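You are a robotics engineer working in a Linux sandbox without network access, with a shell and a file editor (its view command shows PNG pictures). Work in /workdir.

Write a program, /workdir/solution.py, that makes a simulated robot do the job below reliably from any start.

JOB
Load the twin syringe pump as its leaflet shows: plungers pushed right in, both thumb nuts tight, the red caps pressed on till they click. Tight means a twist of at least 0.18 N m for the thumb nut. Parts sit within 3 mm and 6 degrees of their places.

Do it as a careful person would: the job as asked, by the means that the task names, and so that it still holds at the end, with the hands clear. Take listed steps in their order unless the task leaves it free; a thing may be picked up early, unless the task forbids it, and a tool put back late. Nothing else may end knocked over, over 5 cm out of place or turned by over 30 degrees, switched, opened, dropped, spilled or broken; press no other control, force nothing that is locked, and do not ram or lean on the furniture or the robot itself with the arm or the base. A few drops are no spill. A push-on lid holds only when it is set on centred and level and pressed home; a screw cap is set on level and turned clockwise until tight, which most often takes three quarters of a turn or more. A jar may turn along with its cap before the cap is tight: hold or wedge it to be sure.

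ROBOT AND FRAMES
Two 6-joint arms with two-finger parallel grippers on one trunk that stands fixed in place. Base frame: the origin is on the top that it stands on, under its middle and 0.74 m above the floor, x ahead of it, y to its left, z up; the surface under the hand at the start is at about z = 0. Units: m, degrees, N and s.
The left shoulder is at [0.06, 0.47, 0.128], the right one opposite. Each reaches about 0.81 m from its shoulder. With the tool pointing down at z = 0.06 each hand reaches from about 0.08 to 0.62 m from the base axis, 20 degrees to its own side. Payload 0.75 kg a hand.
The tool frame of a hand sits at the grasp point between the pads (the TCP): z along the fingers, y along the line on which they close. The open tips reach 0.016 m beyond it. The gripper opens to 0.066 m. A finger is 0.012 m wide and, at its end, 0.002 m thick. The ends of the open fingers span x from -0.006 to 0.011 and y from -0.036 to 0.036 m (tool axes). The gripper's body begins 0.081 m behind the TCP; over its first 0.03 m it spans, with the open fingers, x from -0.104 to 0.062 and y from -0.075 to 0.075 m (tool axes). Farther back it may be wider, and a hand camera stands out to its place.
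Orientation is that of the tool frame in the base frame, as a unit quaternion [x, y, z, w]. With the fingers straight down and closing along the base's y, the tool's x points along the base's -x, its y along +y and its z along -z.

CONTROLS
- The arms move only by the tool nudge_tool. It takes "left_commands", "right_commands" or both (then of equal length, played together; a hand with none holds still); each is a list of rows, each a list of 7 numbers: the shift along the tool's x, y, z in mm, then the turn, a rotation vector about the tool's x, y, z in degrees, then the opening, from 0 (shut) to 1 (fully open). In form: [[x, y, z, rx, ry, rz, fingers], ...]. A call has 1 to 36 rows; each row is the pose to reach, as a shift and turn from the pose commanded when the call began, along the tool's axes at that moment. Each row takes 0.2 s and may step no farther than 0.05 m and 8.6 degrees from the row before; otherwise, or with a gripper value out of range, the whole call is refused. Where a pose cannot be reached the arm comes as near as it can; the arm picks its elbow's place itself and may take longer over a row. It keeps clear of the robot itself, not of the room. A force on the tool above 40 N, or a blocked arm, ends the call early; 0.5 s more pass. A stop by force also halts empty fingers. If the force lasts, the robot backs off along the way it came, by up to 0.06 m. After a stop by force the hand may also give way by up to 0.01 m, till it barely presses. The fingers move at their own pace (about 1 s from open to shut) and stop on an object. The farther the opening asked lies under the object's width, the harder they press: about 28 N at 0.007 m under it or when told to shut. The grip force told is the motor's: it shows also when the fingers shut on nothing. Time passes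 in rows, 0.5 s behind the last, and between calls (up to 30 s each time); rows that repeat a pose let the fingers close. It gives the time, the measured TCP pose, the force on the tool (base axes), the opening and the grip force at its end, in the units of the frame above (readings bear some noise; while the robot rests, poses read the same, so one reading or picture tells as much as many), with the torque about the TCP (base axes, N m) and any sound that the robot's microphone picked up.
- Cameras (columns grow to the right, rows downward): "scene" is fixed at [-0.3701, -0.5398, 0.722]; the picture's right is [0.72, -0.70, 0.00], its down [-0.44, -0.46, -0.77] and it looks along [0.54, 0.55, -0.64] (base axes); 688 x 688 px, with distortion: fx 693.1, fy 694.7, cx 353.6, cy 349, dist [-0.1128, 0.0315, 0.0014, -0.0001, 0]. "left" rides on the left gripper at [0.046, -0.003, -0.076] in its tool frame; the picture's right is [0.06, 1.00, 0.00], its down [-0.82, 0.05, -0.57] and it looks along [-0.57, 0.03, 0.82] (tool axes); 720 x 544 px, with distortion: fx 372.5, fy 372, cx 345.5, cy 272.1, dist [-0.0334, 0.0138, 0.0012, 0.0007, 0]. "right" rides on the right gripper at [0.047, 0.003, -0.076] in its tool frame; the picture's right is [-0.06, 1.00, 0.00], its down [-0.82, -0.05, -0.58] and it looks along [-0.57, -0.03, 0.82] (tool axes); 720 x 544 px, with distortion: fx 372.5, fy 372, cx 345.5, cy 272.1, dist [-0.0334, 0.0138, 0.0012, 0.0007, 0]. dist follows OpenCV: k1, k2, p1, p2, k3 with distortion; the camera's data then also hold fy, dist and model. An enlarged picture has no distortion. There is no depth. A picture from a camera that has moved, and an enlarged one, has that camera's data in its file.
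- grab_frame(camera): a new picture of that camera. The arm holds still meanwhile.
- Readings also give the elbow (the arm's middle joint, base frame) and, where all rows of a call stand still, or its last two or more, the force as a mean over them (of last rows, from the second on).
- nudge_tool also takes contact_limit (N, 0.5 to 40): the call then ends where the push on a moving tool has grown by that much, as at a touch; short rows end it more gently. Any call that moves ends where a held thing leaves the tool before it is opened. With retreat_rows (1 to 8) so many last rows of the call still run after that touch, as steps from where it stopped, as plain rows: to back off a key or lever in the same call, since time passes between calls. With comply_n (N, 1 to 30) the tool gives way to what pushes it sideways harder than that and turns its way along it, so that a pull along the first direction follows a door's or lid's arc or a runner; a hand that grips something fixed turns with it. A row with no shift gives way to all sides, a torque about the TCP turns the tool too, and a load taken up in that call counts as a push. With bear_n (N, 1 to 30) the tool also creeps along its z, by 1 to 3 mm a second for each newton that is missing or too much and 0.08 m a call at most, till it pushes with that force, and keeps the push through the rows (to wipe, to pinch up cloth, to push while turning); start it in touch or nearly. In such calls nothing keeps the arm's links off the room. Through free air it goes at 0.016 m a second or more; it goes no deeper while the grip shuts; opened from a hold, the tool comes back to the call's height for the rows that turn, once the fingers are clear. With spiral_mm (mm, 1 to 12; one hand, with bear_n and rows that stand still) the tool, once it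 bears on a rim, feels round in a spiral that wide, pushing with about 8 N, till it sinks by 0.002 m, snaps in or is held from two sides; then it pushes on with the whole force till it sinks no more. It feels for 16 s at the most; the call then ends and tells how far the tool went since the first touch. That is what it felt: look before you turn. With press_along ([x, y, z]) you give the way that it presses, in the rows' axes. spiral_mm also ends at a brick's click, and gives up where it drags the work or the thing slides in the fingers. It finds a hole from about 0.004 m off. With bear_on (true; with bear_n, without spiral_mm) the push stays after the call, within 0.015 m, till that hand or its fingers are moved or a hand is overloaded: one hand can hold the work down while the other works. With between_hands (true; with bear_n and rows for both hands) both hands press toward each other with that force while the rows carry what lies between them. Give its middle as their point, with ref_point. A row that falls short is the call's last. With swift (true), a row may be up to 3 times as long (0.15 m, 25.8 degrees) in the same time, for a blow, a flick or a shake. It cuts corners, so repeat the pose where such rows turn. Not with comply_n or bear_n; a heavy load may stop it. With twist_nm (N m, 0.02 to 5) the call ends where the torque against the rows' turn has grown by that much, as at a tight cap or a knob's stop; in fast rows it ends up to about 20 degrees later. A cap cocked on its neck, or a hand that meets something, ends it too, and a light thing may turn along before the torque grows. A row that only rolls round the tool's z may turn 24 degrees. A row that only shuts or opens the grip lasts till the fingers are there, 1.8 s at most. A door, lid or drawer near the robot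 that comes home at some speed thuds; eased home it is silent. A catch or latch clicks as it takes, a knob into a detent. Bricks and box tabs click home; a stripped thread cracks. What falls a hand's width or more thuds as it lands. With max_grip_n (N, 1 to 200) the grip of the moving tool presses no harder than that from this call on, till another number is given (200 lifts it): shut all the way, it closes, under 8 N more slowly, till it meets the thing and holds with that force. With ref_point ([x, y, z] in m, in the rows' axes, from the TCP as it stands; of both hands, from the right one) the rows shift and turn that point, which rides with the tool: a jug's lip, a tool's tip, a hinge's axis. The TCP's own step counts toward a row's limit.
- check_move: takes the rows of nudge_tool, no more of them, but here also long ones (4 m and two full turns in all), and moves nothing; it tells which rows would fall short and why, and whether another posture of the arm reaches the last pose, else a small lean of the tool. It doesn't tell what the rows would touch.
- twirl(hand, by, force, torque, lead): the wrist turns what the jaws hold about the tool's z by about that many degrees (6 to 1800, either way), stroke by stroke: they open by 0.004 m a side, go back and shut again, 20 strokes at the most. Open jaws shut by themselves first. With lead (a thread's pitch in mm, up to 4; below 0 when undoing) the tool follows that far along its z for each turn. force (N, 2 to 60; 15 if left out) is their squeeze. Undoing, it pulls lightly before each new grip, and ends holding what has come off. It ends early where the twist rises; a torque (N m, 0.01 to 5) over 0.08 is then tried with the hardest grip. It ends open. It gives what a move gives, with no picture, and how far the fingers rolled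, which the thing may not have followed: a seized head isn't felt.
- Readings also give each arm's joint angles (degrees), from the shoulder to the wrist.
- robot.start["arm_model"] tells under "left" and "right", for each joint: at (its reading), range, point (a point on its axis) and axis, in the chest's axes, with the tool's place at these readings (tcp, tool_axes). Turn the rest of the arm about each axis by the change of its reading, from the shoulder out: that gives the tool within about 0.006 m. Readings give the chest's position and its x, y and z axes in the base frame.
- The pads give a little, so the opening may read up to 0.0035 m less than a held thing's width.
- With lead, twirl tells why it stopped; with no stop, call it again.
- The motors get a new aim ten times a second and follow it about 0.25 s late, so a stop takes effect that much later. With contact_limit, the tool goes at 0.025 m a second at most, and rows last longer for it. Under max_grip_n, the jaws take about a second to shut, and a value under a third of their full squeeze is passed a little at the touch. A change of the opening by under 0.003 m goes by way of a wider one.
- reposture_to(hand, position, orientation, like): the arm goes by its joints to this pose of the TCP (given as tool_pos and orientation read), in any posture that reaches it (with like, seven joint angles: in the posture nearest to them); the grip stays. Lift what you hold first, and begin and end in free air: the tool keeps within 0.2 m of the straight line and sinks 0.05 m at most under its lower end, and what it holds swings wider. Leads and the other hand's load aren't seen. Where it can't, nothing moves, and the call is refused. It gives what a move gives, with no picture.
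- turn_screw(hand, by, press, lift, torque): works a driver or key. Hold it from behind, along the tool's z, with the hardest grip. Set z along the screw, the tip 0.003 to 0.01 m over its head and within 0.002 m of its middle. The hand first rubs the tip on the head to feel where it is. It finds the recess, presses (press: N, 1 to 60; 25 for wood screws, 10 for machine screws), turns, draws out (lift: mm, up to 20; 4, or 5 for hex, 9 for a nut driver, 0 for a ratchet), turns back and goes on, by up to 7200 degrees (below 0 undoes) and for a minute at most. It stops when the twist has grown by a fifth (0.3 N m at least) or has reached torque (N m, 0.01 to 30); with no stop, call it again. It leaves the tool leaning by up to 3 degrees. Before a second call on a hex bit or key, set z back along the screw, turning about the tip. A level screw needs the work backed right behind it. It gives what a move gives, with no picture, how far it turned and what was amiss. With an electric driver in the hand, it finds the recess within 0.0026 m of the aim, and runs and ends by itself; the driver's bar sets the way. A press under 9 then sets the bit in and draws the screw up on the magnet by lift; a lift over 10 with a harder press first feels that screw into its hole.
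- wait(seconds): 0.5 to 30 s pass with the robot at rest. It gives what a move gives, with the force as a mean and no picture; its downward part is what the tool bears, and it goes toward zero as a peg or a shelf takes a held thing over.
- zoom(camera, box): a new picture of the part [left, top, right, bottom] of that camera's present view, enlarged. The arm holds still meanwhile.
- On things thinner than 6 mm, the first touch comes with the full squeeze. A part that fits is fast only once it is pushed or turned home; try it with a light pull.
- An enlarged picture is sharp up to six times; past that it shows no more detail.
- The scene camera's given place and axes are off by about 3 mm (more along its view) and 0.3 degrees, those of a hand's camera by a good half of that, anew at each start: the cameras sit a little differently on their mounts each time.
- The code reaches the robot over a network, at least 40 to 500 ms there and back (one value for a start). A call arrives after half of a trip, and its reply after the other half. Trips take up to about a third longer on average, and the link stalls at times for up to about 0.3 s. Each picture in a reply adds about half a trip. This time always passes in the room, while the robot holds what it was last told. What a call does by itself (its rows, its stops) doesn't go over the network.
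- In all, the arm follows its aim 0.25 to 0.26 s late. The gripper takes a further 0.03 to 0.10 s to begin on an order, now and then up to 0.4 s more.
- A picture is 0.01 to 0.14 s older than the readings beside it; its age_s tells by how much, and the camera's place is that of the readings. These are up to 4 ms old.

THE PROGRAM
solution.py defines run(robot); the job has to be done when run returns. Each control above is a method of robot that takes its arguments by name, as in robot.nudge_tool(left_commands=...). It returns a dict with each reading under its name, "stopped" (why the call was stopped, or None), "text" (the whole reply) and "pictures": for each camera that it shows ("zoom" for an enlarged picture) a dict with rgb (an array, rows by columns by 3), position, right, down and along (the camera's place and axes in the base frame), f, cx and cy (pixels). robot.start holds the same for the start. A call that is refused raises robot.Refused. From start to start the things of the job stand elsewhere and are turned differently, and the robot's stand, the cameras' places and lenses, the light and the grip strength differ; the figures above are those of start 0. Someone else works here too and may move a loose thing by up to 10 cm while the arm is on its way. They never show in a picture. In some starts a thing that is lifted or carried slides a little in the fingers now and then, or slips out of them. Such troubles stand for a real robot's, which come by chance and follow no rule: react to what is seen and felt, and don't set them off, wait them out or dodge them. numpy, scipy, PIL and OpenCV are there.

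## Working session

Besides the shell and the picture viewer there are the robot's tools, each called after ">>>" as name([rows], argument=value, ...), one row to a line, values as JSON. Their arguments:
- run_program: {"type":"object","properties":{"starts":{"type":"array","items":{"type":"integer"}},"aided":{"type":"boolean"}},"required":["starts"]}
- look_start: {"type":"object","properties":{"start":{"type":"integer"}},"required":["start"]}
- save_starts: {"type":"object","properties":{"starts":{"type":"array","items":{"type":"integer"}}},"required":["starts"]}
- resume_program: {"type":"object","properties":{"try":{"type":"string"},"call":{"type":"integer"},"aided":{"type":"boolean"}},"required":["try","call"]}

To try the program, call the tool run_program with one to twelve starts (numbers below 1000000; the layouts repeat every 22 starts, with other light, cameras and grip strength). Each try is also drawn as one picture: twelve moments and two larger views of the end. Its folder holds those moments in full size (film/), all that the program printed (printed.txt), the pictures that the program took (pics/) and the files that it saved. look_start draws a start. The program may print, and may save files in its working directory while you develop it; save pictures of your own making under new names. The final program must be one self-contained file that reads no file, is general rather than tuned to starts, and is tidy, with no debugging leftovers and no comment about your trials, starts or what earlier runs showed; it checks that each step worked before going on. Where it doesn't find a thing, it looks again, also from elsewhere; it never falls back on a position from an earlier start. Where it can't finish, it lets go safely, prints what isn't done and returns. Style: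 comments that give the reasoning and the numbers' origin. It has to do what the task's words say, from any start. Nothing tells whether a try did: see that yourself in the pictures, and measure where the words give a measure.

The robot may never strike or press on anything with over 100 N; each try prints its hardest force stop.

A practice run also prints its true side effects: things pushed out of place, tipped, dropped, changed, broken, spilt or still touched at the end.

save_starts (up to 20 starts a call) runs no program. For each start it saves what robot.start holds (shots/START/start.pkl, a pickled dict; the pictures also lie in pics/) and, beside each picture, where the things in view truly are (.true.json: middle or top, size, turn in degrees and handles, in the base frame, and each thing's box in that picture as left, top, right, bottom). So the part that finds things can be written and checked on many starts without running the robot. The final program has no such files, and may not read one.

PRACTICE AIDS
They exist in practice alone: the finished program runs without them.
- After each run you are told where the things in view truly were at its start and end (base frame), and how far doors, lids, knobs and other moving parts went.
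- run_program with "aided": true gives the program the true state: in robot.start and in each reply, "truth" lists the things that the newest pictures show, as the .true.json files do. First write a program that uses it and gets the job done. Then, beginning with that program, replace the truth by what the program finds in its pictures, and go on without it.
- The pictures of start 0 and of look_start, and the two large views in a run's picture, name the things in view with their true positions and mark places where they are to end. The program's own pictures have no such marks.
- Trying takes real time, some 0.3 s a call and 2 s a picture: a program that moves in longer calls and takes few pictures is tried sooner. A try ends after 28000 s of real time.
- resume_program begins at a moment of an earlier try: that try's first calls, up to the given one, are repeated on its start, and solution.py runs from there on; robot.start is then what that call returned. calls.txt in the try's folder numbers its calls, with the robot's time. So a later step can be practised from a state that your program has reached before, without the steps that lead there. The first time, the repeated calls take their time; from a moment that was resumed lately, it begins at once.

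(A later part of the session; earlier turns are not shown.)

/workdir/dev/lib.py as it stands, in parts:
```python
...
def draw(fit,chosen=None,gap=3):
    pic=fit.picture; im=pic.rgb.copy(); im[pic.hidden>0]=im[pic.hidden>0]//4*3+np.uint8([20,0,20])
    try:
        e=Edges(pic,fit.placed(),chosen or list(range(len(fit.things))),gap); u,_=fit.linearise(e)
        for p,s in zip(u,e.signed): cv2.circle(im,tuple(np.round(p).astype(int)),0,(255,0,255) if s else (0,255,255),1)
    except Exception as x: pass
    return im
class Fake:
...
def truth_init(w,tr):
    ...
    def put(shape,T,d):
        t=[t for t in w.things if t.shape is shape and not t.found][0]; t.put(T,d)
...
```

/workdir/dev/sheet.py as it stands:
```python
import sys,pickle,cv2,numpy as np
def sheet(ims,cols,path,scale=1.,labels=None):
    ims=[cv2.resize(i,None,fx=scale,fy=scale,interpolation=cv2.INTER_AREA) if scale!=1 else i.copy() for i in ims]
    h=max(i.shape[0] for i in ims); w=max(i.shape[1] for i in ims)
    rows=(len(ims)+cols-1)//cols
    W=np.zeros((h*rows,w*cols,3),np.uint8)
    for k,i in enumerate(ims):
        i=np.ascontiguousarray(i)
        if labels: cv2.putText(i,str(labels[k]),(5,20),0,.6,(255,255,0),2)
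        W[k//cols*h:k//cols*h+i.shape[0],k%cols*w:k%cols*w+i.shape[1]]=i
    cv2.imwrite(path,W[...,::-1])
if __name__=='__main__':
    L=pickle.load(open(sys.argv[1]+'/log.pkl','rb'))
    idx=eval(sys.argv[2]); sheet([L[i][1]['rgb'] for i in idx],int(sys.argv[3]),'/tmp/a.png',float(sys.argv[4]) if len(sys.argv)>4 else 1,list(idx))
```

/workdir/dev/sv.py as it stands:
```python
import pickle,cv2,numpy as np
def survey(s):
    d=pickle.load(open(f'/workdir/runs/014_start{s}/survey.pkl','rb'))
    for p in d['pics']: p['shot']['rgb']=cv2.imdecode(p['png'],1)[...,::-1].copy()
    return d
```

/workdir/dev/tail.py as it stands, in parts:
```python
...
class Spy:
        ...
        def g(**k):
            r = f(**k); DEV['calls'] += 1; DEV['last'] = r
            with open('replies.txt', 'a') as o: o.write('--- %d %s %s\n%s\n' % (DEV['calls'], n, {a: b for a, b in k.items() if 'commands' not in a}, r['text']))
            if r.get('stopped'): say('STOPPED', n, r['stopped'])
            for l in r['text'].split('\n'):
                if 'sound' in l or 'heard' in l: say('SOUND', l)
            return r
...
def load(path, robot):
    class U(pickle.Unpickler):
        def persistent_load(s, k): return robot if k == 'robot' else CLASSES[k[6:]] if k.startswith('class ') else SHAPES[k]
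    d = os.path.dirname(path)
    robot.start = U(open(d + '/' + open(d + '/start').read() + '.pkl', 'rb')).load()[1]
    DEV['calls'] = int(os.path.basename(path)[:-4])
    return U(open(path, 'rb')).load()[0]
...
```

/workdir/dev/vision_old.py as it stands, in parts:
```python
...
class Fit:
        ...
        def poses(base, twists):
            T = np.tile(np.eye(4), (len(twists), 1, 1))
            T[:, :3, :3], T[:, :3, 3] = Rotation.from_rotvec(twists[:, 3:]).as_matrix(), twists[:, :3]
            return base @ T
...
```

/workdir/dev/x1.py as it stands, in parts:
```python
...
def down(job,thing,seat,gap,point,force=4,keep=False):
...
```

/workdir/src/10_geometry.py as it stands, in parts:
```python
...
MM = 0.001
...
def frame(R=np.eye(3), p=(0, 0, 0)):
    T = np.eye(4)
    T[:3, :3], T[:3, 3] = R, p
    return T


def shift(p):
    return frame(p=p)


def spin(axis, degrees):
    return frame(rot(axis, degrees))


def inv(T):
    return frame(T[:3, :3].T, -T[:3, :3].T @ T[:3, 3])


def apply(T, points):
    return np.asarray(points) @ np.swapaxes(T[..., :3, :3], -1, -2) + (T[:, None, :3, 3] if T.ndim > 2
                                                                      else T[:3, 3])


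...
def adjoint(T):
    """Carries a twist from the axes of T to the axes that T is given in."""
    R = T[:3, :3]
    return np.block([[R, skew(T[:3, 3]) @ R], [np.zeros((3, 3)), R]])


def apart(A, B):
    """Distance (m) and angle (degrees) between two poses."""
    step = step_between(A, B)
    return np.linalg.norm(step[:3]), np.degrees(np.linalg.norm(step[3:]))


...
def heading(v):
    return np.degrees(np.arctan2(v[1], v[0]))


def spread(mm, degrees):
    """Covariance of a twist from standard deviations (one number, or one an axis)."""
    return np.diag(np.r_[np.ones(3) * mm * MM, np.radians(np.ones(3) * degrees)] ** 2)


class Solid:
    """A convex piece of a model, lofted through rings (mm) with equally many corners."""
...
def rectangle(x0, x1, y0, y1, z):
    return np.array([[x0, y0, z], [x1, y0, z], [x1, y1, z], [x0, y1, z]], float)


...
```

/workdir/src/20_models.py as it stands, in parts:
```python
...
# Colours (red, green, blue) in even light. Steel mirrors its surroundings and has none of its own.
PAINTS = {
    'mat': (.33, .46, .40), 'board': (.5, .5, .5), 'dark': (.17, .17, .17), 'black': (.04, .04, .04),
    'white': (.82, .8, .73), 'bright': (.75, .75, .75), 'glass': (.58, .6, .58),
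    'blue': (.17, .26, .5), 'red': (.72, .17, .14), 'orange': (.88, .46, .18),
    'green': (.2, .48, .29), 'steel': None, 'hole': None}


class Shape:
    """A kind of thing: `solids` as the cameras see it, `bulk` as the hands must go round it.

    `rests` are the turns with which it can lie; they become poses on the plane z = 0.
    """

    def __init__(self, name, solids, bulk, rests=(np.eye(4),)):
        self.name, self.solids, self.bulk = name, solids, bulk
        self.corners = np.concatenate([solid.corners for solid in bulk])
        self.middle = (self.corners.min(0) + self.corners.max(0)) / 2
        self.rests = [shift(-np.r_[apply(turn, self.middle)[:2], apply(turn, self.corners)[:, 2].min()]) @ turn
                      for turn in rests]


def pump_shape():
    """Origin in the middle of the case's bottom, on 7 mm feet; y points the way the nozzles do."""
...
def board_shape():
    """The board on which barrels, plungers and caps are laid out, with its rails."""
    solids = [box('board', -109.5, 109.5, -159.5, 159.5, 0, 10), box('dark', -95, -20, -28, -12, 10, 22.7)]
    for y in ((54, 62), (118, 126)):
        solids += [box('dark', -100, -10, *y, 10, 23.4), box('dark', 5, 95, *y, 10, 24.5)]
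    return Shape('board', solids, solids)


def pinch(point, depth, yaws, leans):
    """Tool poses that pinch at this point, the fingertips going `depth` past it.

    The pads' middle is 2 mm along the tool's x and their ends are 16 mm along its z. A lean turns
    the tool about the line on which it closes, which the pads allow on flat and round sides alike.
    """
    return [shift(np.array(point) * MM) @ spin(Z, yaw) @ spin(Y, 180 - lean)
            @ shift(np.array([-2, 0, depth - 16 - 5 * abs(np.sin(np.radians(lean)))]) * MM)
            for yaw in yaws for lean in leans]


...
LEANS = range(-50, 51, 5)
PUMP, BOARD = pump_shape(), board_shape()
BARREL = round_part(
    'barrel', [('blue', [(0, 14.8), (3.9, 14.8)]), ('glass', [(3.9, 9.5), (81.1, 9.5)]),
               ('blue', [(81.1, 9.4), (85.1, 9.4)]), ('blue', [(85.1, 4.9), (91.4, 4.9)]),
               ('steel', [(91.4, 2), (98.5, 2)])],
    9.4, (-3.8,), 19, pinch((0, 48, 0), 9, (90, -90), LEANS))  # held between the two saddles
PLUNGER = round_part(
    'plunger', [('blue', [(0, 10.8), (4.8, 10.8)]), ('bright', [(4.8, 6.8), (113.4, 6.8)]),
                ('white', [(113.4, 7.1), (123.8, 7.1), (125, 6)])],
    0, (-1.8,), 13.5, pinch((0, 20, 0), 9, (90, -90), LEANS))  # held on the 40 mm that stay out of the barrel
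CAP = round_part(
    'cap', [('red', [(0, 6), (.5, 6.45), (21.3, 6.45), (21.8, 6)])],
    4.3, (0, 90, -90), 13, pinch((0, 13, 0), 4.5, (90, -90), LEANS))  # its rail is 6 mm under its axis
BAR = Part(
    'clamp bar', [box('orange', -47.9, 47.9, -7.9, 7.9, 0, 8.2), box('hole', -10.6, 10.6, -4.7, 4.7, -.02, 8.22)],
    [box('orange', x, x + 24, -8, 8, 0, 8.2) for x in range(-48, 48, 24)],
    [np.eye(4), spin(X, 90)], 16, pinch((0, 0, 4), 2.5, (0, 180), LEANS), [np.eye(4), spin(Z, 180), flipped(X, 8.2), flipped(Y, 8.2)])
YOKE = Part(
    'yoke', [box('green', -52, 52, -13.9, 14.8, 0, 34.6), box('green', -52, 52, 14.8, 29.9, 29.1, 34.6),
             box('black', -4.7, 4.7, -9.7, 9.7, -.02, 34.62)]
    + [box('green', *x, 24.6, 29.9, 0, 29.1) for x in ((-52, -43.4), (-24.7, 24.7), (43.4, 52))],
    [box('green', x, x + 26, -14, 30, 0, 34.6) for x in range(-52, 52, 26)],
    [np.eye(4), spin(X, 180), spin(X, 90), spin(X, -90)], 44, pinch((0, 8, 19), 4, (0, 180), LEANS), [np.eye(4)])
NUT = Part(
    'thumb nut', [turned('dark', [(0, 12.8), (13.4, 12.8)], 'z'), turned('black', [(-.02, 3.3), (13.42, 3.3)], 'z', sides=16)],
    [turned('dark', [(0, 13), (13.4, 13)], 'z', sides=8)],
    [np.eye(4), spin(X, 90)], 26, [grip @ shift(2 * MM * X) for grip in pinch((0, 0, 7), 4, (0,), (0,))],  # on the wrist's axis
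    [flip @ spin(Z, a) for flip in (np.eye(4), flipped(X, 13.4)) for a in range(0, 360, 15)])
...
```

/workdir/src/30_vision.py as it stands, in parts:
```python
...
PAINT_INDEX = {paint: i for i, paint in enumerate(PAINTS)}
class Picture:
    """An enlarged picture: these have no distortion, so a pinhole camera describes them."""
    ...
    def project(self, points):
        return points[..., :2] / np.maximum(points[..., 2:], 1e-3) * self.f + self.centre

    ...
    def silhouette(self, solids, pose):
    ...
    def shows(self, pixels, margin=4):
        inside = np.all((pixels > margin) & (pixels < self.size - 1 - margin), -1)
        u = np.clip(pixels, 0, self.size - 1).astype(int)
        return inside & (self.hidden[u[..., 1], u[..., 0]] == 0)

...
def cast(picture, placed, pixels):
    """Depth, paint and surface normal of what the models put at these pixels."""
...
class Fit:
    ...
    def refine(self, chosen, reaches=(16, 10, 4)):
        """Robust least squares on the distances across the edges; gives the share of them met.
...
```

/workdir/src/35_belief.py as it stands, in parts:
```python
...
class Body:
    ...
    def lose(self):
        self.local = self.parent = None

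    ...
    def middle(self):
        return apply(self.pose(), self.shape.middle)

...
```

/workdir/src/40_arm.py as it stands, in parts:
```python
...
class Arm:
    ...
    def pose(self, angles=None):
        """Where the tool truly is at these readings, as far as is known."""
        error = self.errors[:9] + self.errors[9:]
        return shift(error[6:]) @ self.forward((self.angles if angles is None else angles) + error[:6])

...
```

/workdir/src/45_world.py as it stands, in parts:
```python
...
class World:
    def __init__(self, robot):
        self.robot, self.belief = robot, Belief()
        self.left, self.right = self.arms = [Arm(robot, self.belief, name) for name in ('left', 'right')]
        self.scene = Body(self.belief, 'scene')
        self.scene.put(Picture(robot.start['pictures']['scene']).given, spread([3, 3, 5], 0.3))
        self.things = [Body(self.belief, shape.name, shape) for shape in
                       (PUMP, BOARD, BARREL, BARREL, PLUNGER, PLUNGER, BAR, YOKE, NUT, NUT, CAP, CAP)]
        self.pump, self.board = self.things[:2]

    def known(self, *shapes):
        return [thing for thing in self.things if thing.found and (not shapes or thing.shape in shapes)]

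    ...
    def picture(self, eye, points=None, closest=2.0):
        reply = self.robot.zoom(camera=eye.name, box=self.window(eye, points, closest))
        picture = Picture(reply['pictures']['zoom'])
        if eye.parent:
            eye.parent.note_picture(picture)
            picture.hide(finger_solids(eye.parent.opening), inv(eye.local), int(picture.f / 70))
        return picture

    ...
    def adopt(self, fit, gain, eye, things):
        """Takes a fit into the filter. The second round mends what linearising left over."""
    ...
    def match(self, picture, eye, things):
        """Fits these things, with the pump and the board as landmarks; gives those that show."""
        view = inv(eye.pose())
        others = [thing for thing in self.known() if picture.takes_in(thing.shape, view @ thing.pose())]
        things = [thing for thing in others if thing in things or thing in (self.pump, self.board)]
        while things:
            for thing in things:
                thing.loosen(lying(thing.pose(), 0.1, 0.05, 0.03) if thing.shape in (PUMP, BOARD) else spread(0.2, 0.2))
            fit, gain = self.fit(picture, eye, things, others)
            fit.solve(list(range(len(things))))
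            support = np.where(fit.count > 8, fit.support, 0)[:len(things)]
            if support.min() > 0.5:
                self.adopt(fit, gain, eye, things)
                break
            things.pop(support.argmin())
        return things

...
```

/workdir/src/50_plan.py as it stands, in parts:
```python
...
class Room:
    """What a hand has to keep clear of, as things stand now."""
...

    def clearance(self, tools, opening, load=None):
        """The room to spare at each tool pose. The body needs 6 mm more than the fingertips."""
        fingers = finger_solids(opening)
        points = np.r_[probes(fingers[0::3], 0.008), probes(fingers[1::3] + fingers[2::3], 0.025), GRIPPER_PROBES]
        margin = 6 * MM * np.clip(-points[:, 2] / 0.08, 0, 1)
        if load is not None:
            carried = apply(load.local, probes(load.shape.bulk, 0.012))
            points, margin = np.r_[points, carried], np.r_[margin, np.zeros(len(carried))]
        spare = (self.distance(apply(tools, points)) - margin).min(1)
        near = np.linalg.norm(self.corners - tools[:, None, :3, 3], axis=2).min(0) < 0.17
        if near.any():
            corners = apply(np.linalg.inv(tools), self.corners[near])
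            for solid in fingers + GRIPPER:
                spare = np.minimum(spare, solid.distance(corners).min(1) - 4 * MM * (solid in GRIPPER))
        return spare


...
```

View /tmp/a.png

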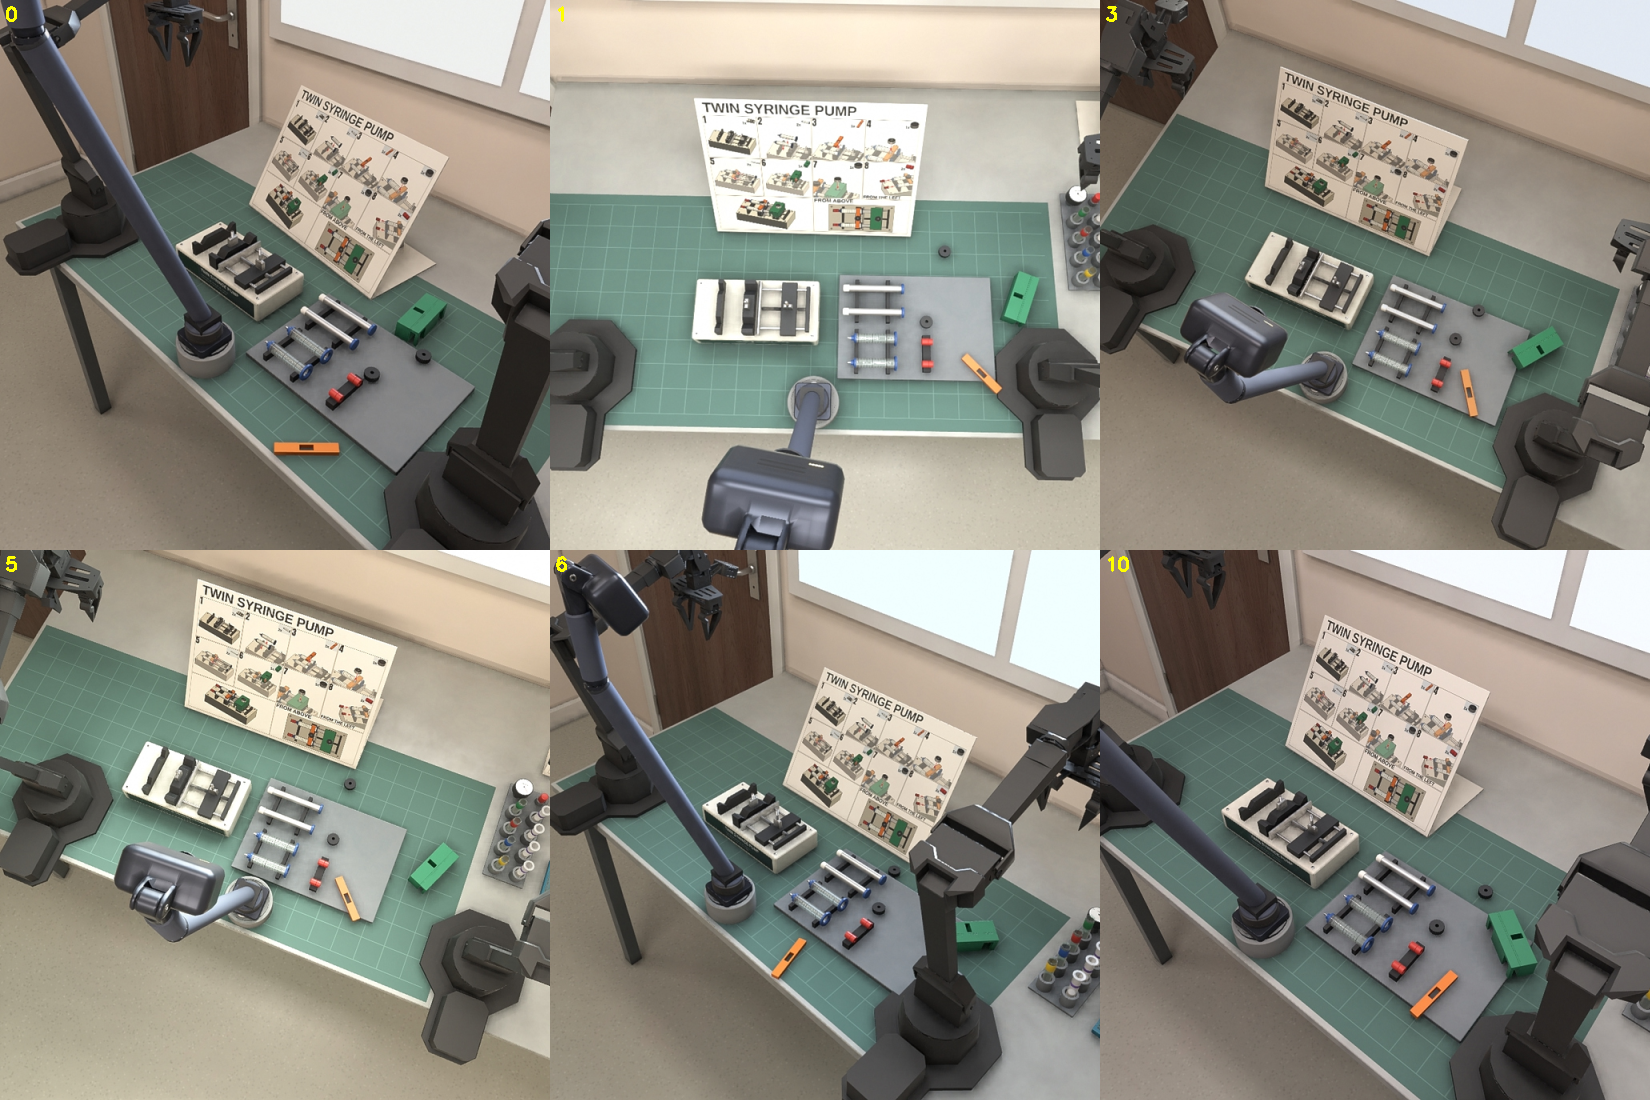

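View /tmp/b.png

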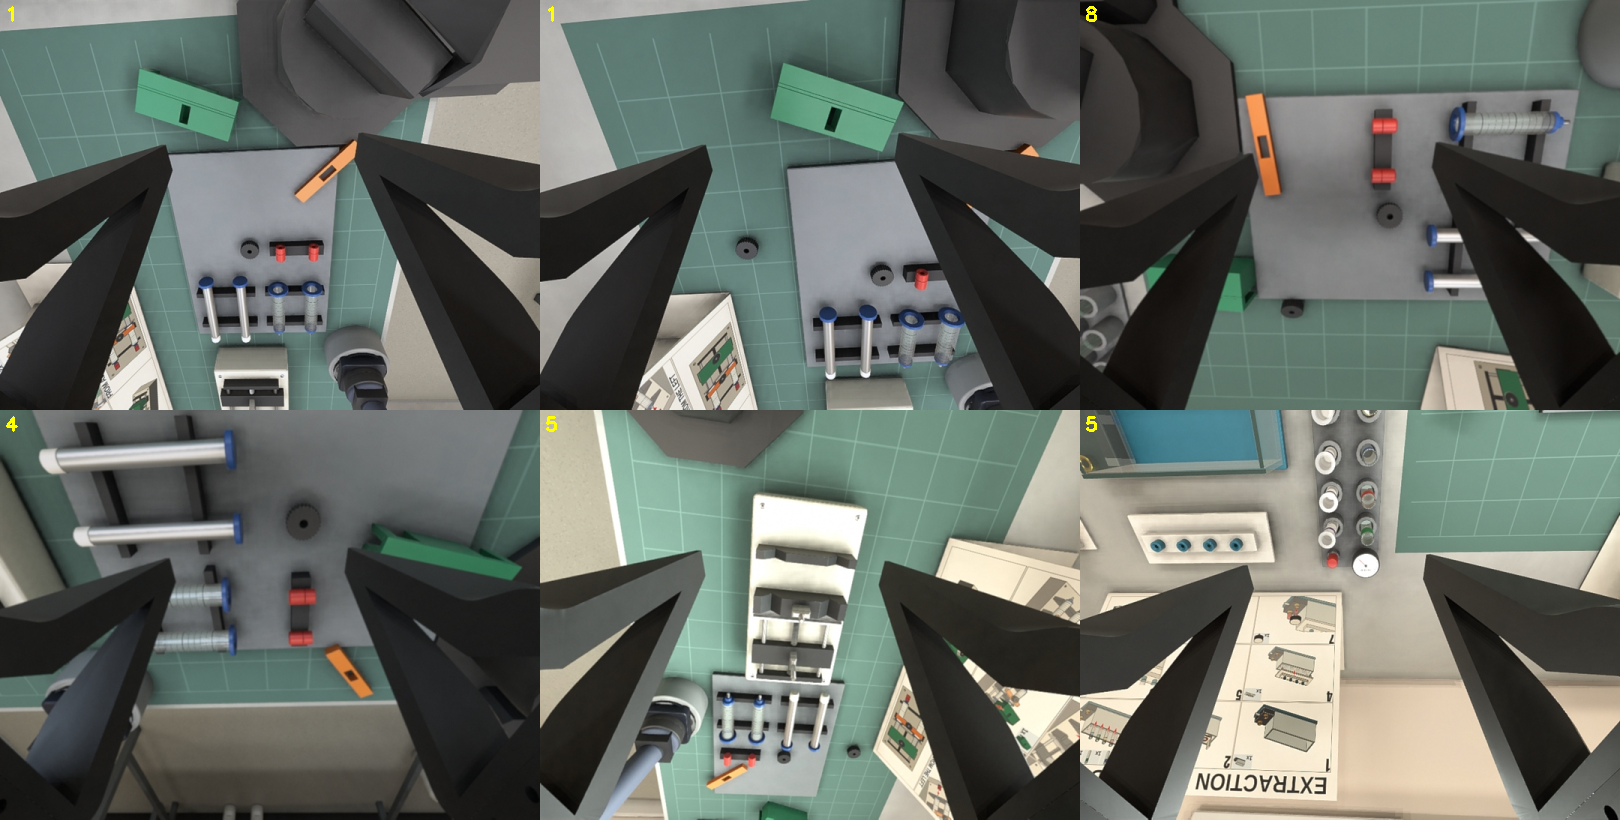

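```bash
cd /workdir && cat >> dev/sv.py <<'E'
class Replay:
    """a robot whose zoom gives stored pictures"""
    def __init__(s,S):
        s.start=pickle.load(open(f'/workdir/shots/{S}/start.pkl','rb')); s.d=survey(S); s.k=None
    def zoom(s,camera,box): return {'pictures':{'zoom':s.d['pics'][s.k]['shot']}}
def shot(w,k):
    r=w.robot; r.k=k; p=r.d['pics'][k]
    eye={'scene':w.scene,'left':w.left.eye,'right':w.right.eye}[p['eye']]
    if eye.parent: eye.parent.opening=p['opening']
    return w.picture(eye),eye
E
cat > /tmp/t1.py <<'E'
exec(open('/workdir/dev/lib.py').read()); from sv import *
say=lambda *a:None
rows={}; poses={}
for S in range(11):
    r=Replay(S); w=World(r); tr=r.d['truth']
    if S==4: tr=tr+[t for t in r.d['pics'][4]['truth'] if t['name']=='thumb nut' and t['centre'][0]>.3]
    truth_init(w,tr)
    for k in (2,3,4,5,6,7,8):
        p,eye=shot(w,k)
        if k>3: w.match(p,eye,[])
        seen=w.match(p,eye,w.known())
        u=np.mgrid[2:p.size[0]-2:2,2:p.size[1]-2:2].reshape(2,-1).T.astype(float); u=u[p.shows(u)]
        V=inv(eye.pose()); d,paint,n=cast(p,[(t.shape.solids,V@t.pose()) for t in seen],u) if seen else (None,)*3
        if d is None: continue
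        rays=p.rays(u)@eye.pose()[:3,:3].T; g=eye.pose()[:3,3]-rays*(eye.pose()[2,3]/rays[:,2:])
        rgb=np.log(p.rgb[u[:,1].astype(int),u[:,0].astype(int)]/255+.04)
        m=np.isinf(d)&(g[:,0]>-.03)&(g[:,0]<.33)&(np.abs(g[:,1])<.33)
        if m.sum()<500: continue
        mat=np.median(rgb[m],0); rows.setdefault('MAT',[]).append(mat)
        for name,i in PAINT_INDEX.items():
            s=(paint==i)&np.isfinite(d)
            if s.sum()>30:
                v=rgb[s]-mat; f=np.c_[v.mean(1),v[:,0]-v[:,1],v[:,2]-v[:,1]]
                rows.setdefault(name,[]).append(np.r_[np.median(f,0),(np.percentile(f,84,0)-np.percentile(f,16,0))/2])
    poses[S]=[(t.name,t.pose()) for t in w.known()]
pickle.dump(poses,open('/workdir/dev/poses.pkl','wb'))
for n,v in rows.items():
    v=np.array(v)
    if n=='MAT': v=np.c_[v.mean(1),v[:,0]-v[:,1],v[:,2]-v[:,1]]
    print('%-7s'%n,len(v),'med',np.median(v,0),'sd',(np.percentile(v,90,0)-np.percentile(v,10,0))/2.56)
E
OMP_NUM_THREADS=1 OPENBLAS_NUM_THREADS=1 timeout 570 python /tmp/t1.py
```

```text
MAT     77 med [-0.8  -0.22 -0.08] sd [0.15 0.02 0.03]
board   77 med [0.21 0.2  0.09 0.13 0.01 0.01] sd [0.06 0.01 0.01 0.03 0.   0.  ]
dark    77 med [-0.59  0.23  0.07  0.43  0.02  0.03] sd [0.16 0.01 0.01 0.15 0.01 0.01]
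white   65 med [0.29 0.24 0.   0.3  0.01 0.02] sd [0.22 0.01 0.02 0.18 0.02 0.01]
bright  75 med [0.5  0.24 0.05 0.3  0.02 0.02] sd [0.14 0.02 0.02 0.13 0.01 0.01]
glass   75 med [0.26 0.19 0.06 0.19 0.02 0.02] sd [0.09 0.01 0.01 0.04 0.   0.01]
blue    77 med [-0.44 -0.01  0.44  0.35  0.09  0.09] sd [0.26 0.04 0.03 0.08 0.03 0.03]
red     73 med [0.   1.05 0.01 0.24 0.13 0.04] sd [0.07 0.04 0.01 0.07 0.04 0.01]
orange  59 med [ 0.33  0.63 -0.39  0.21  0.05  0.08] sd [0.08 0.09 0.09 0.2  0.04 0.06]
green   65 med [ 0.01 -0.35 -0.18  0.28  0.06  0.03] sd [0.29 0.06 0.02 0.15 0.02 0.01]
steel   39 med [0.11 0.25 0.04 0.39 0.01 0.03] sd [0.11 0.01 0.01 0.09 0.   0.01]
hole    59 med [-0.42  0.19  0.07  0.35  0.36  0.3 ] sd [0.14 0.1  0.15 0.13 0.16 0.14]
black   42 med [-1.29 -0.61 -0.29  0.41  0.45  0.19] sd [0.17 0.11 0.04 0.11 0.14 0.07]
```

```bash
cd /workdir && cat > /tmp/t2.py <<'E'
exec(open('/workdir/dev/lib.py').read()); from sv import *
from scipy.optimize import least_squares
# leaflet corners clicked in the 0.8-scale sheet (tile 550 px): TL, TR, BR, BL
obs={0:[(301,86),(448,156),(374,297),(250,203),(436,265)],1:[(695,98),(928,104),(911,236),(717,232)],3:[(1281,67),(1468,139),(1432,255),(1266,186),(1461,190)],5:[(198,579),(397,647),(358,768),(185,706),(384,701)],10:[(1325,615),(1489,692),(1430,834),(1286,745),(1483,790)]}
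tile={0:(0,0),1:(550,0),3:(1100,0),5:(0,550),10:(1100,550)}
pics={S:Picture(survey(S)['pics'][2]['shot']) for S in obs}
def res(v):
    wd,run,h,back=v[:4]; r=[]
    for i,S in enumerate(obs):
        x,y,a=v[4+3*i:7+3*i]; T=shift([x,y,0])@spin(Z,a)
        P=np.array([[run,wd,h],[run,-wd,h],[0,-wd,0],[0,wd,0],[back,-wd,0]])[:len(obs[S])]
        r+=list((pics[S].project(apply(inv(pics[S].given)@T,P))-(np.array(obs[S])-tile[S])/0.8).ravel())
    return r
o=least_squares(res,[.21,.13,.265,.19]+[.35,0,0]*5); np.set_printoptions(precision=4); print(o.x[:4],o.x[4:].reshape(-1,3),np.std(o.fun))
E
python /tmp/t2.py
```

```text
[0.2118 0.1494 0.259  0.182 ] [[ 0.3488  0.0975 -7.964 ]
 [ 0.3627  0.0131 -0.565 ]
 [ 0.3674  0.1158 -0.3821]
 [ 0.378   0.1122  0.5249]
 [ 0.3678  0.1296 -2.9549]] 1.1788006616686484
```

```bash
cd /workdir && python - <<'E'
p='src/20_models.py'; s=open(p).read()
a=s.index("PAINTS = {"); b=s.index("class Shape")
s=s[:a]+'''PAINTS = {
    'mat': (.36, .46, .42), 'board': (.5, .51, .52), 'dark': (.2, .2, .2), 'black': (.04, .04, .04),
    'white': (.8, .79, .73), 'bright': (.75, .75, .75), 'glass': (.54, .56, .55),
    'blue': (.17, .24, .42), 'red': (.76, .28, .25), 'orange': (.92, .57, .31),
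    'green': (.28, .55, .4), 'steel': None, 'hole': None}


'''+s[b:]
s=s.replace('''def pinch(point''','''def leaflet_shape():
    """An A3 sheet that leans back by 30 degrees over its foot."""
    sheet = Solid('white', rectangle(0, 2, -210, 210, 0), rectangle(149, 151, -210, 210, 258))
    return Shape('leaflet', [sheet], [Solid('white', rectangle(0, 190, -210, 210, 0),
                                            rectangle(149, 151, -210, 210, 262))])


def pinch(point''')
s=s.replace("PUMP, BOARD = pump_shape(), board_shape()","PUMP, BOARD, LEAFLET = FIXTURES = pump_shape(), board_shape(), leaflet_shape()")
open(p,'w').write(s)
p='src/45_world.py'; s=open(p).read()
s=s.replace("(PUMP, BOARD, BARREL, BARREL, PLUNGER, PLUNGER, BAR, YOKE, NUT, NUT, CAP, CAP)]","FIXTURES + (BARREL, BARREL, PLUNGER, PLUNGER, BAR, YOKE, CAP, CAP, NUT, NUT)]")
s=s.replace("if thing.shape in (PUMP, BOARD) else","if thing.shape in FIXTURES else")
open(p,'w').write(s)
E
cat > src/55_find.py <<'E'
# ----------------------------------------------------------------------------------------------
# Finding: every way in which a thing could lie is scored by colour; edges then confirm the best.
# ----------------------------------------------------------------------------------------------

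# The paints that colour alone tells apart, and those that pass for one of them.
TELLING = ('mat', 'board', 'dark', 'white', 'blue', 'red', 'orange', 'green')
LABELS = np.array([TELLING.index(name) if name in TELLING else -1
                   for name in ({'bright': 'white'}.get(paint, paint) for paint in PAINTS)])
TABLE = np.array([[-0.12, -0.62], [0.62, 0.62]])  # the corners of what the hands can reach of it


def tint(rgb):
    """Brightness and two colour ratios, as logarithms; the 0.04 keeps the grain of dark parts down."""
    red, green, blue = np.moveaxis(np.log(np.asarray(rgb, np.float32) + 0.04), -1, 0)
    return np.stack([(red + green + blue) / 3, red - green, blue - green], -1)


def paint_labels(picture):
    """The likeliest telling paint of each pixel. Vivid paints vary more than grey ones."""
    seen = tint(cv2.blur(picture.rgb, (3, 3)) / 255)
    misfits = []
    for paint in tint([PAINTS[name] for name in TELLING]):
        vivid = 0.05 + 0.22 * np.hypot(*paint[1:])
        misfits.append((((seen - paint) / np.float32([0.45, vivid, vivid])) ** 2).sum(2) + 4 * np.log(vivid))
    return np.where(picture.hidden > 0, -1, np.argmin(misfits, 0))


def swatch(shape, rest):
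    """Sample points of a lying shape: within each telling paint, and on a ring just outside it."""
    rng = np.random.default_rng(0)
    cell = np.abs(apply(rest, shape.corners)[:, :2]).max() / 50
    above = Picture(dict(rgb=np.zeros((200, 200, 3)), f=5 / cell, cx=100, cy=100, position=5 * Z,
                         right=X, down=-Y, along=-Z))
    pixels = np.indices((200, 200))[::-1].reshape(2, -1).T
    depth, paint, _ = cast(above, [(shape.solids, inv(above.given) @ rest)], pixels)
    top = np.maximum(5 - depth, 0).reshape(200, 200)
    points = np.c_[(pixels - 100) * [cell, -cell], np.maximum(top.ravel() - 3 * MM, 0)]
    label = np.where(np.isfinite(depth), LABELS[paint], -1)
    inside = {k: rng.choice(points[label == k], 24) for k in np.unique(label[label >= 0])}
    margin = int(np.clip(0.003 / cell + 3, 4, 20))
    near, far = (cv2.dilate(top, cv2.getStructuringElement(cv2.MORPH_ELLIPSE, (2 * m + 1,) * 2)).ravel()
                 for m in (margin, margin + 2))
    ring = rng.choice(np.c_[points[:, :2], far][(far > 0) & (near == 0)], 32)
    return inside, ring


class Finder:
    """Looks for things in one picture."""

    def __init__(self, world, picture, eye):
        self.world, self.picture, self.eye = world, picture, eye
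        self.labels = paint_labels(picture)

    def evidence(self, label, blur):
        """Where the picture shows a paint that neither a known thing nor the robot accounts for."""
        view, shown = inv(self.eye.pose()), (self.labels == label).astype(np.float32)
        for solids, pose in [(thing.shape.solids, thing.pose()) for thing in self.world.known()]:
            same = [solid for solid in solids if LABELS[PAINT_INDEX[solid.paint]] == label or solids is LEAFLET.solids]
            shown[self.picture.silhouette(same, view @ pose) > 0] = 0
        return np.pad(cv2.GaussianBlur(shown, (0, 0), blur), 1)

    def sample(self, image, points):
        pixels = self.picture.project(apply(inv(self.eye.pose()).astype(np.float32), points))
        u = np.clip(pixels + 1.5, 0, self.picture.size + 1).astype(int)
        return image[u[..., 1], u[..., 0]]

    def guesses(self, shape, rest, floor):
        """The best few (score, pose) of a shape that rests in this way on whatever is under it."""
        rng = np.random.default_rng(0)
        inside, ring = swatch(shape, rest)
        size = np.ptp(apply(rest, shape.corners)[:, :2], axis=0)
        step = np.clip(size.min() / 4, 0.004, 0.02)
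        turn = min(2 * step / size.max(), 0.5)

        def lay(places, points):
            cos, sin = np.cos(places[:, 2:3]), np.sin(places[:, 2:3])
            return np.stack([places[:, :1] + cos * points[:, 0] - sin * points[:, 1],
                             places[:, 1:2] + sin * points[:, 0] + cos * points[:, 1],
                             places[:, 3:] + points[:, 2]], -1).astype(np.float32)

        def score(places, images, every):
            feet = np.concatenate(list(inside.values()))[::every]
            places[:, 3] = 0 if shape in FIXTURES else floor(lay(places, feet)).max(1)
            shares = [self.sample(images[k], lay(places, points[::every])).mean(1) for k, points in inside.items()]
            # Seen aslant, the thing itself may hide a point of the ring or its foot, but not both.
            beyond = np.minimum(*[self.sample(images[key], lay(places, ring[::every] * [1, 1, up])) for up in (0, 1)])
            return (np.prod(shares, 0) ** (1 / len(shares)) - 0.7 * beyond.mean(1)) * (places[:, 3] < 0.12)

        key = max(inside, key=lambda k: TELLING[k] != 'dark' and k) if shape is not PUMP else TELLING.index('white')
        grid = np.mgrid[tuple(slice(*ends, step) for ends in TABLE.T)].reshape(2, -1).T
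        grid = np.c_[grid, floor(grid) + inside[key][:, 2].mean()]
        scale = self.picture.f / max(np.linalg.norm(self.eye.pose()[:3, 3] - [0.2, 0, 0]) * (self.eye.parent is None),
                                     1.2 * self.eye.pose()[2, 3])
        nearby = self.evidence(key, max(np.linalg.norm(inside[key][:, :2], axis=1).max() * scale / 1.5, 2))
        promise = self.sample(nearby, grid)
        grid = grid[np.argsort(-promise)[:min((promise > 0.01).sum(), 4000)]]
        if not len(grid):
            return []
        yaws = np.arange(0, 2 * np.pi, turn)
        places = np.c_[np.repeat(grid[:, :2], len(yaws), 0), np.tile(yaws, len(grid)), np.zeros(len(grid) * len(yaws))]
        images = {k: self.evidence(k, max(step * scale / 2.5, 1)) for k in inside}
        places = places[np.argsort(-score(places, images, 4))[:3000]]
        for share, count in ((0.5, 30), (0.25, 12), (0.12, 8), (0, 4)):
            scores, kept = score(places, images, 1), []
            order = np.argsort(-scores)
            while len(order) and len(kept) < count:
                kept.append(order[0])
                away = places[order] - places[order[0]]
                order = order[np.hypot(*away[:, :2].T) + np.abs(np.sin(away[:, 2] / 2)) * np.ptp(size) > 2 * step]
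            if share:
                places = np.repeat(places[kept], 100, 0)
                places += share * rng.standard_normal(places.shape) * [step, step, turn, 0]
                images = {k: self.evidence(k, max(share * step * scale / 1.5, 1)) for k in inside}
        return [(scores[k], shift(places[k, [0, 1, 3]]) @ spin(Z, np.degrees(places[k, 2])) @ rest) for k in kept]

    def find(self, thing):
        world, fixture = self.world, thing.shape in FIXTURES
        floor = Room(world).floor()
        guesses = [guess for rest in thing.shape.rests for guess in self.guesses(thing.shape, rest, floor)]
        guesses.sort(key=lambda guess: -guess[0])
        best = None
        for colour, pose in guesses[:6]:
            if colour < max(0.25, 0.6 * guesses[0][0]):
                break
            doubt = spread([60, 60, 0.2 if fixture else 4], [0.05 if fixture else 5] * 2 + [15])
            own = adjoint(inv(frame(pose[:3, :3], pose[:3, :3] @ -thing.shape.middle)))
            thing.put(pose, own @ doubt @ own.T)
            fit, gain = world.fit(self.picture, self.eye, [thing], world.known())
            merit = fit.refine([0]) + 0.3 * colour
            say('   guess', thing.name, 'colour %.2f support %.2f/%d' % (colour, fit.support[0], fit.count[0]), thing.middle() * 1e3, heading(pose[:3, 0]))
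            if fit.support[0] > 0.55 and fit.count[0] > 8 and (best is None or merit > best[0]):
                best = merit, pose, own @ doubt @ own.T, fit, gain
        thing.lose()
        if best:
            thing.put(*best[1:3])
            world.adopt(*best[3:], self.eye, [thing])
        return thing.found
E
python - <<'E'
p='/workdir/src/50_plan.py'; s=open(p).read()
s=s.replace('''    def clearance(self''','''    def floor(self):
        """A function that tells the height of what stands at points of the table."""
        cell = 2 * MM
        heights = np.zeros((np.ptp(TABLE, axis=0)[::-1] / cell).astype(int), np.float32)
        pieces = [apply(pose, solid.corners) for solids, pose in self.placed for solid in solids]
        for corners in sorted(pieces, key=lambda corners: corners[:, 2].max()):
            outline = cv2.convexHull(((corners[:, :2] - TABLE[0]) / cell).astype(np.int32))
            cv2.fillConvexPoly(heights, outline, corners[:, 2].max())

        def height(points):
            u = np.clip((points[..., :2] - TABLE[0]) / cell, 0, np.array(heights.shape[::-1]) - 1).astype(int)
            return heights[u[..., 1], u[..., 0]]
        return height

    def clearance(self''')
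open(p,'w').write(s)
E
cat > /tmp/t3.py <<'E'
exec(open('/workdir/dev/lib.py').read()); from sv import *
V=len(sys.argv)>3
say=(lambda *a:print(*a)) if V else (lambda *a:None)
P=pickle.load(open('/workdir/dev/poses.pkl','rb')); ims=[]
for S in eval(sys.argv[1]):
    r=Replay(S); w=World(r)
    for k in eval(sys.argv[2]):
        p,eye=shot(w,k); t=time.time()
        w.match(p,eye,[]); F=Finder(w,p,eye); txt=''
        for th in w.things:
            if th.found or (k==2 and th.shape not in FIXTURES): continue
            if F.find(th):
                c=[(np.linalg.norm(apply(T,th.shape.middle)-th.middle())*1e3,min(apart(T@tw,th.pose())[1] for tw in getattr(th.shape,'twins',[np.eye(4)]))) for n,T in P[S] if n==th.name] or [(0,0)]
                txt+=' %s %.0f/%.0f'%((th.name[:5],)+min(c))
            else: txt+=' %s MISSING'%th.name[:5]
        print(S,k,txt,'%.0fs'%(time.time()-t))
        ims.append(draw(w.fit(p,eye,w.known())[0]))
        if V: ims.append((np.array([PAINTS[n] for n in TELLING]+[(0,0,0)])[F.labels]*255).astype(np.uint8))
sheet(ims,4 if len(ims)>4 else 2,'/tmp/a.png',.6 if len(ims)>4 else .9)
E
export OMP_NUM_THREADS=1 OPENBLAS_NUM_THREADS=1; python /tmp/t3.py [0] [2,3] v
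```

```text
   guess pump colour 0.81 support 0.51/163 [166.33 122.85  57.5 ] 174.83298939032917
   guess pump colour 0.78 support 0.16/131 [-120.04  390.72   57.5 ] 161.81644862629605
   guess pump colour 0.73 support 0.15/127 [-114.14  407.7    57.5 ] 140.49958627542767
   guess pump colour 0.71 support 0.16/131 [  7.07 529.98  57.5 ] 89.45859336969326
   guess board colour 0.76 support 0.66/235 [ 158.84 -208.08   12.25] -0.08862013258017182
   guess board colour 0.66 support 0.27/275 [ 144.54 -331.08   12.25] 172.18312115957195
   guess board colour 0.65 support 0.47/236 [ 120.78 -211.18   12.25] -2.429855243556218
   guess board colour 0.64 support 0.10/240 [ 107.31 -389.46   12.25] 144.2479667750003
   guess leaflet colour 0.88 support 0.20/154 [316.42  -9.44 131.  ] -165.71249321098912
   guess leaflet colour 0.85 support 0.43/151 [396.39 -22.15 131.  ] 172.8126675541005
   guess leaflet colour 0.84 support 0.25/140 [335.19  39.18 131.  ] 179.24076408214904
   guess leaflet colour 0.82 support 0.22/161 [ 404.87 -146.4   131.  ] -131.31809422876864
0 2  pump MISSING board 15/0 leafl MISSING 3s
   guess pump colour 0.81 support 0.47/206 [188.44 130.25  57.5 ] 176.14556217450615
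   guess pump colour 0.75 support 0.85/222 [185.44 118.1   57.5 ] 0.058702109826018624
   guess pump colour 0.61 support 0.11/255 [ 483.1  -226.65   57.5 ] 22.662837742621495
   guess pump colour 0.61 support 0.10/242 [ 522.31 -227.82   57.5 ] 28.313970719484008
   guess leaflet colour 0.95 support 0.18/252 [526.15 -87.52 131.  ] 49.41570068304225
   guess leaflet colour 0.91 support 0.20/201 [316.86   1.37 131.  ] -171.32120113097898
   guess leaflet colour 0.89 support 0.17/208 [306.1  -17.99 131.  ] -162.3052186984474
   guess leaflet colour 0.88 support 0.22/159 [339.16  36.04 131.  ] 179.10729085162745
   guess barrel colour 0.81 support 0.79/34 [  88.44 -120.76   35.18] -0.4771978194958873
   guess barrel colour 0.80 support 0.78/34 [ 138.01 -121.44   35.18] -2.435345531402667
   guess barrel colour 0.68 support 0.33/33 [  87.76 -124.62   21.79] -174.40927523061987
   guess barrel colour 0.66 support 0.54/33 [ 140.3  -123.21   21.79] -173.51381981316254
   guess barrel colour 0.78 support 0.78/34 [ 137.35 -121.42   35.18] -1.9430069920667936
   guess barrel colour 0.67 support 0.59/32 [ 137.4  -124.09   21.79] -177.38320742964314
   guess barrel colour 0.65 support 0.78/34 [ 127.81 -122.21   35.18] 7.498148244450596
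   guess barrel colour 0.64 support 0.69/36 [ 110.43 -135.73   56.74] 6.576265702610407
   guess plunger colour 0.87 support 0.72/42 [ 242.68 -122.5    33.44] -0.31779742016696694
   guess plunger colour 0.86 support 0.78/41 [ 191.28 -124.44   33.44] 0.15062192046447612
   guess plunger colour 0.72 support 0.78/41 [ 195.52 -126.82   33.44] -6.4652720632108025
   guess plunger colour 0.72 support 0.75/42 [ 246.8  -125.45   33.44] -6.949035482779157
   guess plunger colour 0.85 support 0.72/42 [ 244.27 -123.87   33.44] -2.0016266988921427
   guess plunger colour 0.77 support 0.72/42 [ 239.07 -122.33   33.44] 4.80987950119867
   guess plunger colour 0.65 support 0.74/42 [ 247.74 -126.91   33.44] -9.681841759544955
   guess plunger colour 0.52 support 0.74/42 [ 235.8  -125.36   33.44] 11.929434666150112
   guess clamp bar colour 1.00 support 0.98/46 [   0.43 -251.74    4.1 ] 135.92725732058986
   guess clamp bar colour 1.00 support 0.98/45 [   0.63 -251.78    4.1 ] -44.188233348001404
   guess clamp bar colour 1.00 support 0.82/39 [  -0.34 -251.44    8.  ] -42.93301026162345
   guess clamp bar colour 0.99 support 0.85/41 [  -0.97 -250.9     8.  ] 136.25201881114322
   guess clamp bar colour 0.98 support 0.98/45 [   4.85 -253.63    4.1 ] -38.77170711131712
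   guess clamp bar colour 0.97 support 0.98/46 [  -1.96 -247.7     4.1 ] 131.19650923296217
   guess yoke colour 1.00 support 0.49/56 [ 330.94 -223.46   32.03] 4.023325218973958
   guess yoke colour 1.00 support 0.72/64 [ 350.2  -217.45   17.3 ] -174.02912126846493
   guess yoke colour 1.00 support 0.52/53 [ 350.84 -219.04   17.3 ] 5.198614146359924
   guess yoke colour 1.00 support 0.45/58 [ 328.29 -223.24   32.03] -175.86401317504487
   guess yoke colour 1.00 support 0.48/50 [ 328.06 -223.11   32.03] -176.78426661585627
   guess yoke colour 1.00 support 0.45/57 [ 347.13 -218.32   22.  ] 5.197848852188284
   guess cap colour 0.99 support 0.94/14 [  93.37 -228.15   28.7 ] -2.3088685997513694
   guess cap colour 0.99 support 0.94/14 [  94.12 -228.53   28.7 ] -177.26262079281977
   guess cap colour 0.99 support 0.87/13 [ 139.7  -227.71   28.7 ] -176.5869435760074
   guess cap colour 0.99 support 0.94/13 [ 139.43 -227.99   28.7 ] 3.6886641253886308
   guess cap colour 0.98 support 0.41/14 [ 131.65 -235.92   33.6 ] -167.8409350783443
   guess cap colour 0.97 support 0.50/12 [ 131.19 -233.83   33.6 ] -167.03853572780798
   guess cap colour 0.99 support 0.94/13 [ 139.56 -227.61   28.7 ] 4.568631411935025
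   guess cap colour 0.99 support 0.89/13 [ 139.61 -228.1    28.7 ] 179.74384246603958
   guess cap colour 0.98 support 0.48/14 [ 131.54 -235.7    33.6 ] -167.1701076908699
   guess cap colour 0.97 support 0.54/12 [ 131.19 -233.83   33.6 ] -167.03853572780798
   guess cap colour 0.96 support 0.43/14 [ 125.37 -241.19   33.6 ] 1.9068230848243701
   guess cap colour 0.95 support 0.47/14 [ 131.17 -227.08   33.6 ] 52.45193173320502
   guess thumb nut colour 0.99 support 0.80/17 [ 271.92 -274.85   16.73] -102.53680596538868
   guess thumb nut colour 0.99 support 0.82/17 [ 174.09 -237.69   16.73] 15.026271621667275
   guess thumb nut colour 0.96 support 0.82/17 [ 154.47 -247.55   41.37] -3.991132258550259
   guess thumb nut colour 0.95 support 0.39/14 [ 212.33 -125.18   46.79] -176.60525807865977
   guess thumb nut colour 0.92 support 0.00/0 [105.81 365.25  13.  ] -106.90052328464024
   guess thumb nut colour 0.88 support 0.00/0 [106.98 358.78  13.  ] 158.50915082123709
   guess thumb nut colour 0.99 support 0.80/17 [ 271.92 -274.85   16.73] -102.53680596538868
   guess thumb nut colour 0.96 support 0.39/13 [ 212.69 -126.53   46.79] 177.90251824543876
   guess thumb nut colour 0.92 support 0.00/0 [105.81 365.25  13.  ] -106.90052328464024
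   guess thumb nut colour 0.89 support 0.00/0 [104.48 360.66  13.  ] -164.73729396766817
   guess thumb nut colour 0.87 support 0.02/16 [ -31.82 -433.99   33.  ] 149.29806295922808
   guess thumb nut colour 0.86 support 0.12/24 [ -23.38 -432.96   26.7 ] -167.36515277053053
0 3  pump 12/0 leafl MISSING barre 12/1 barre 12/1 plung 13/1 plung 13/0 clamp 12/1 yoke 17/1 cap 13/178 cap 14/1 thumb 14/2 thumb 16/3 19s
```

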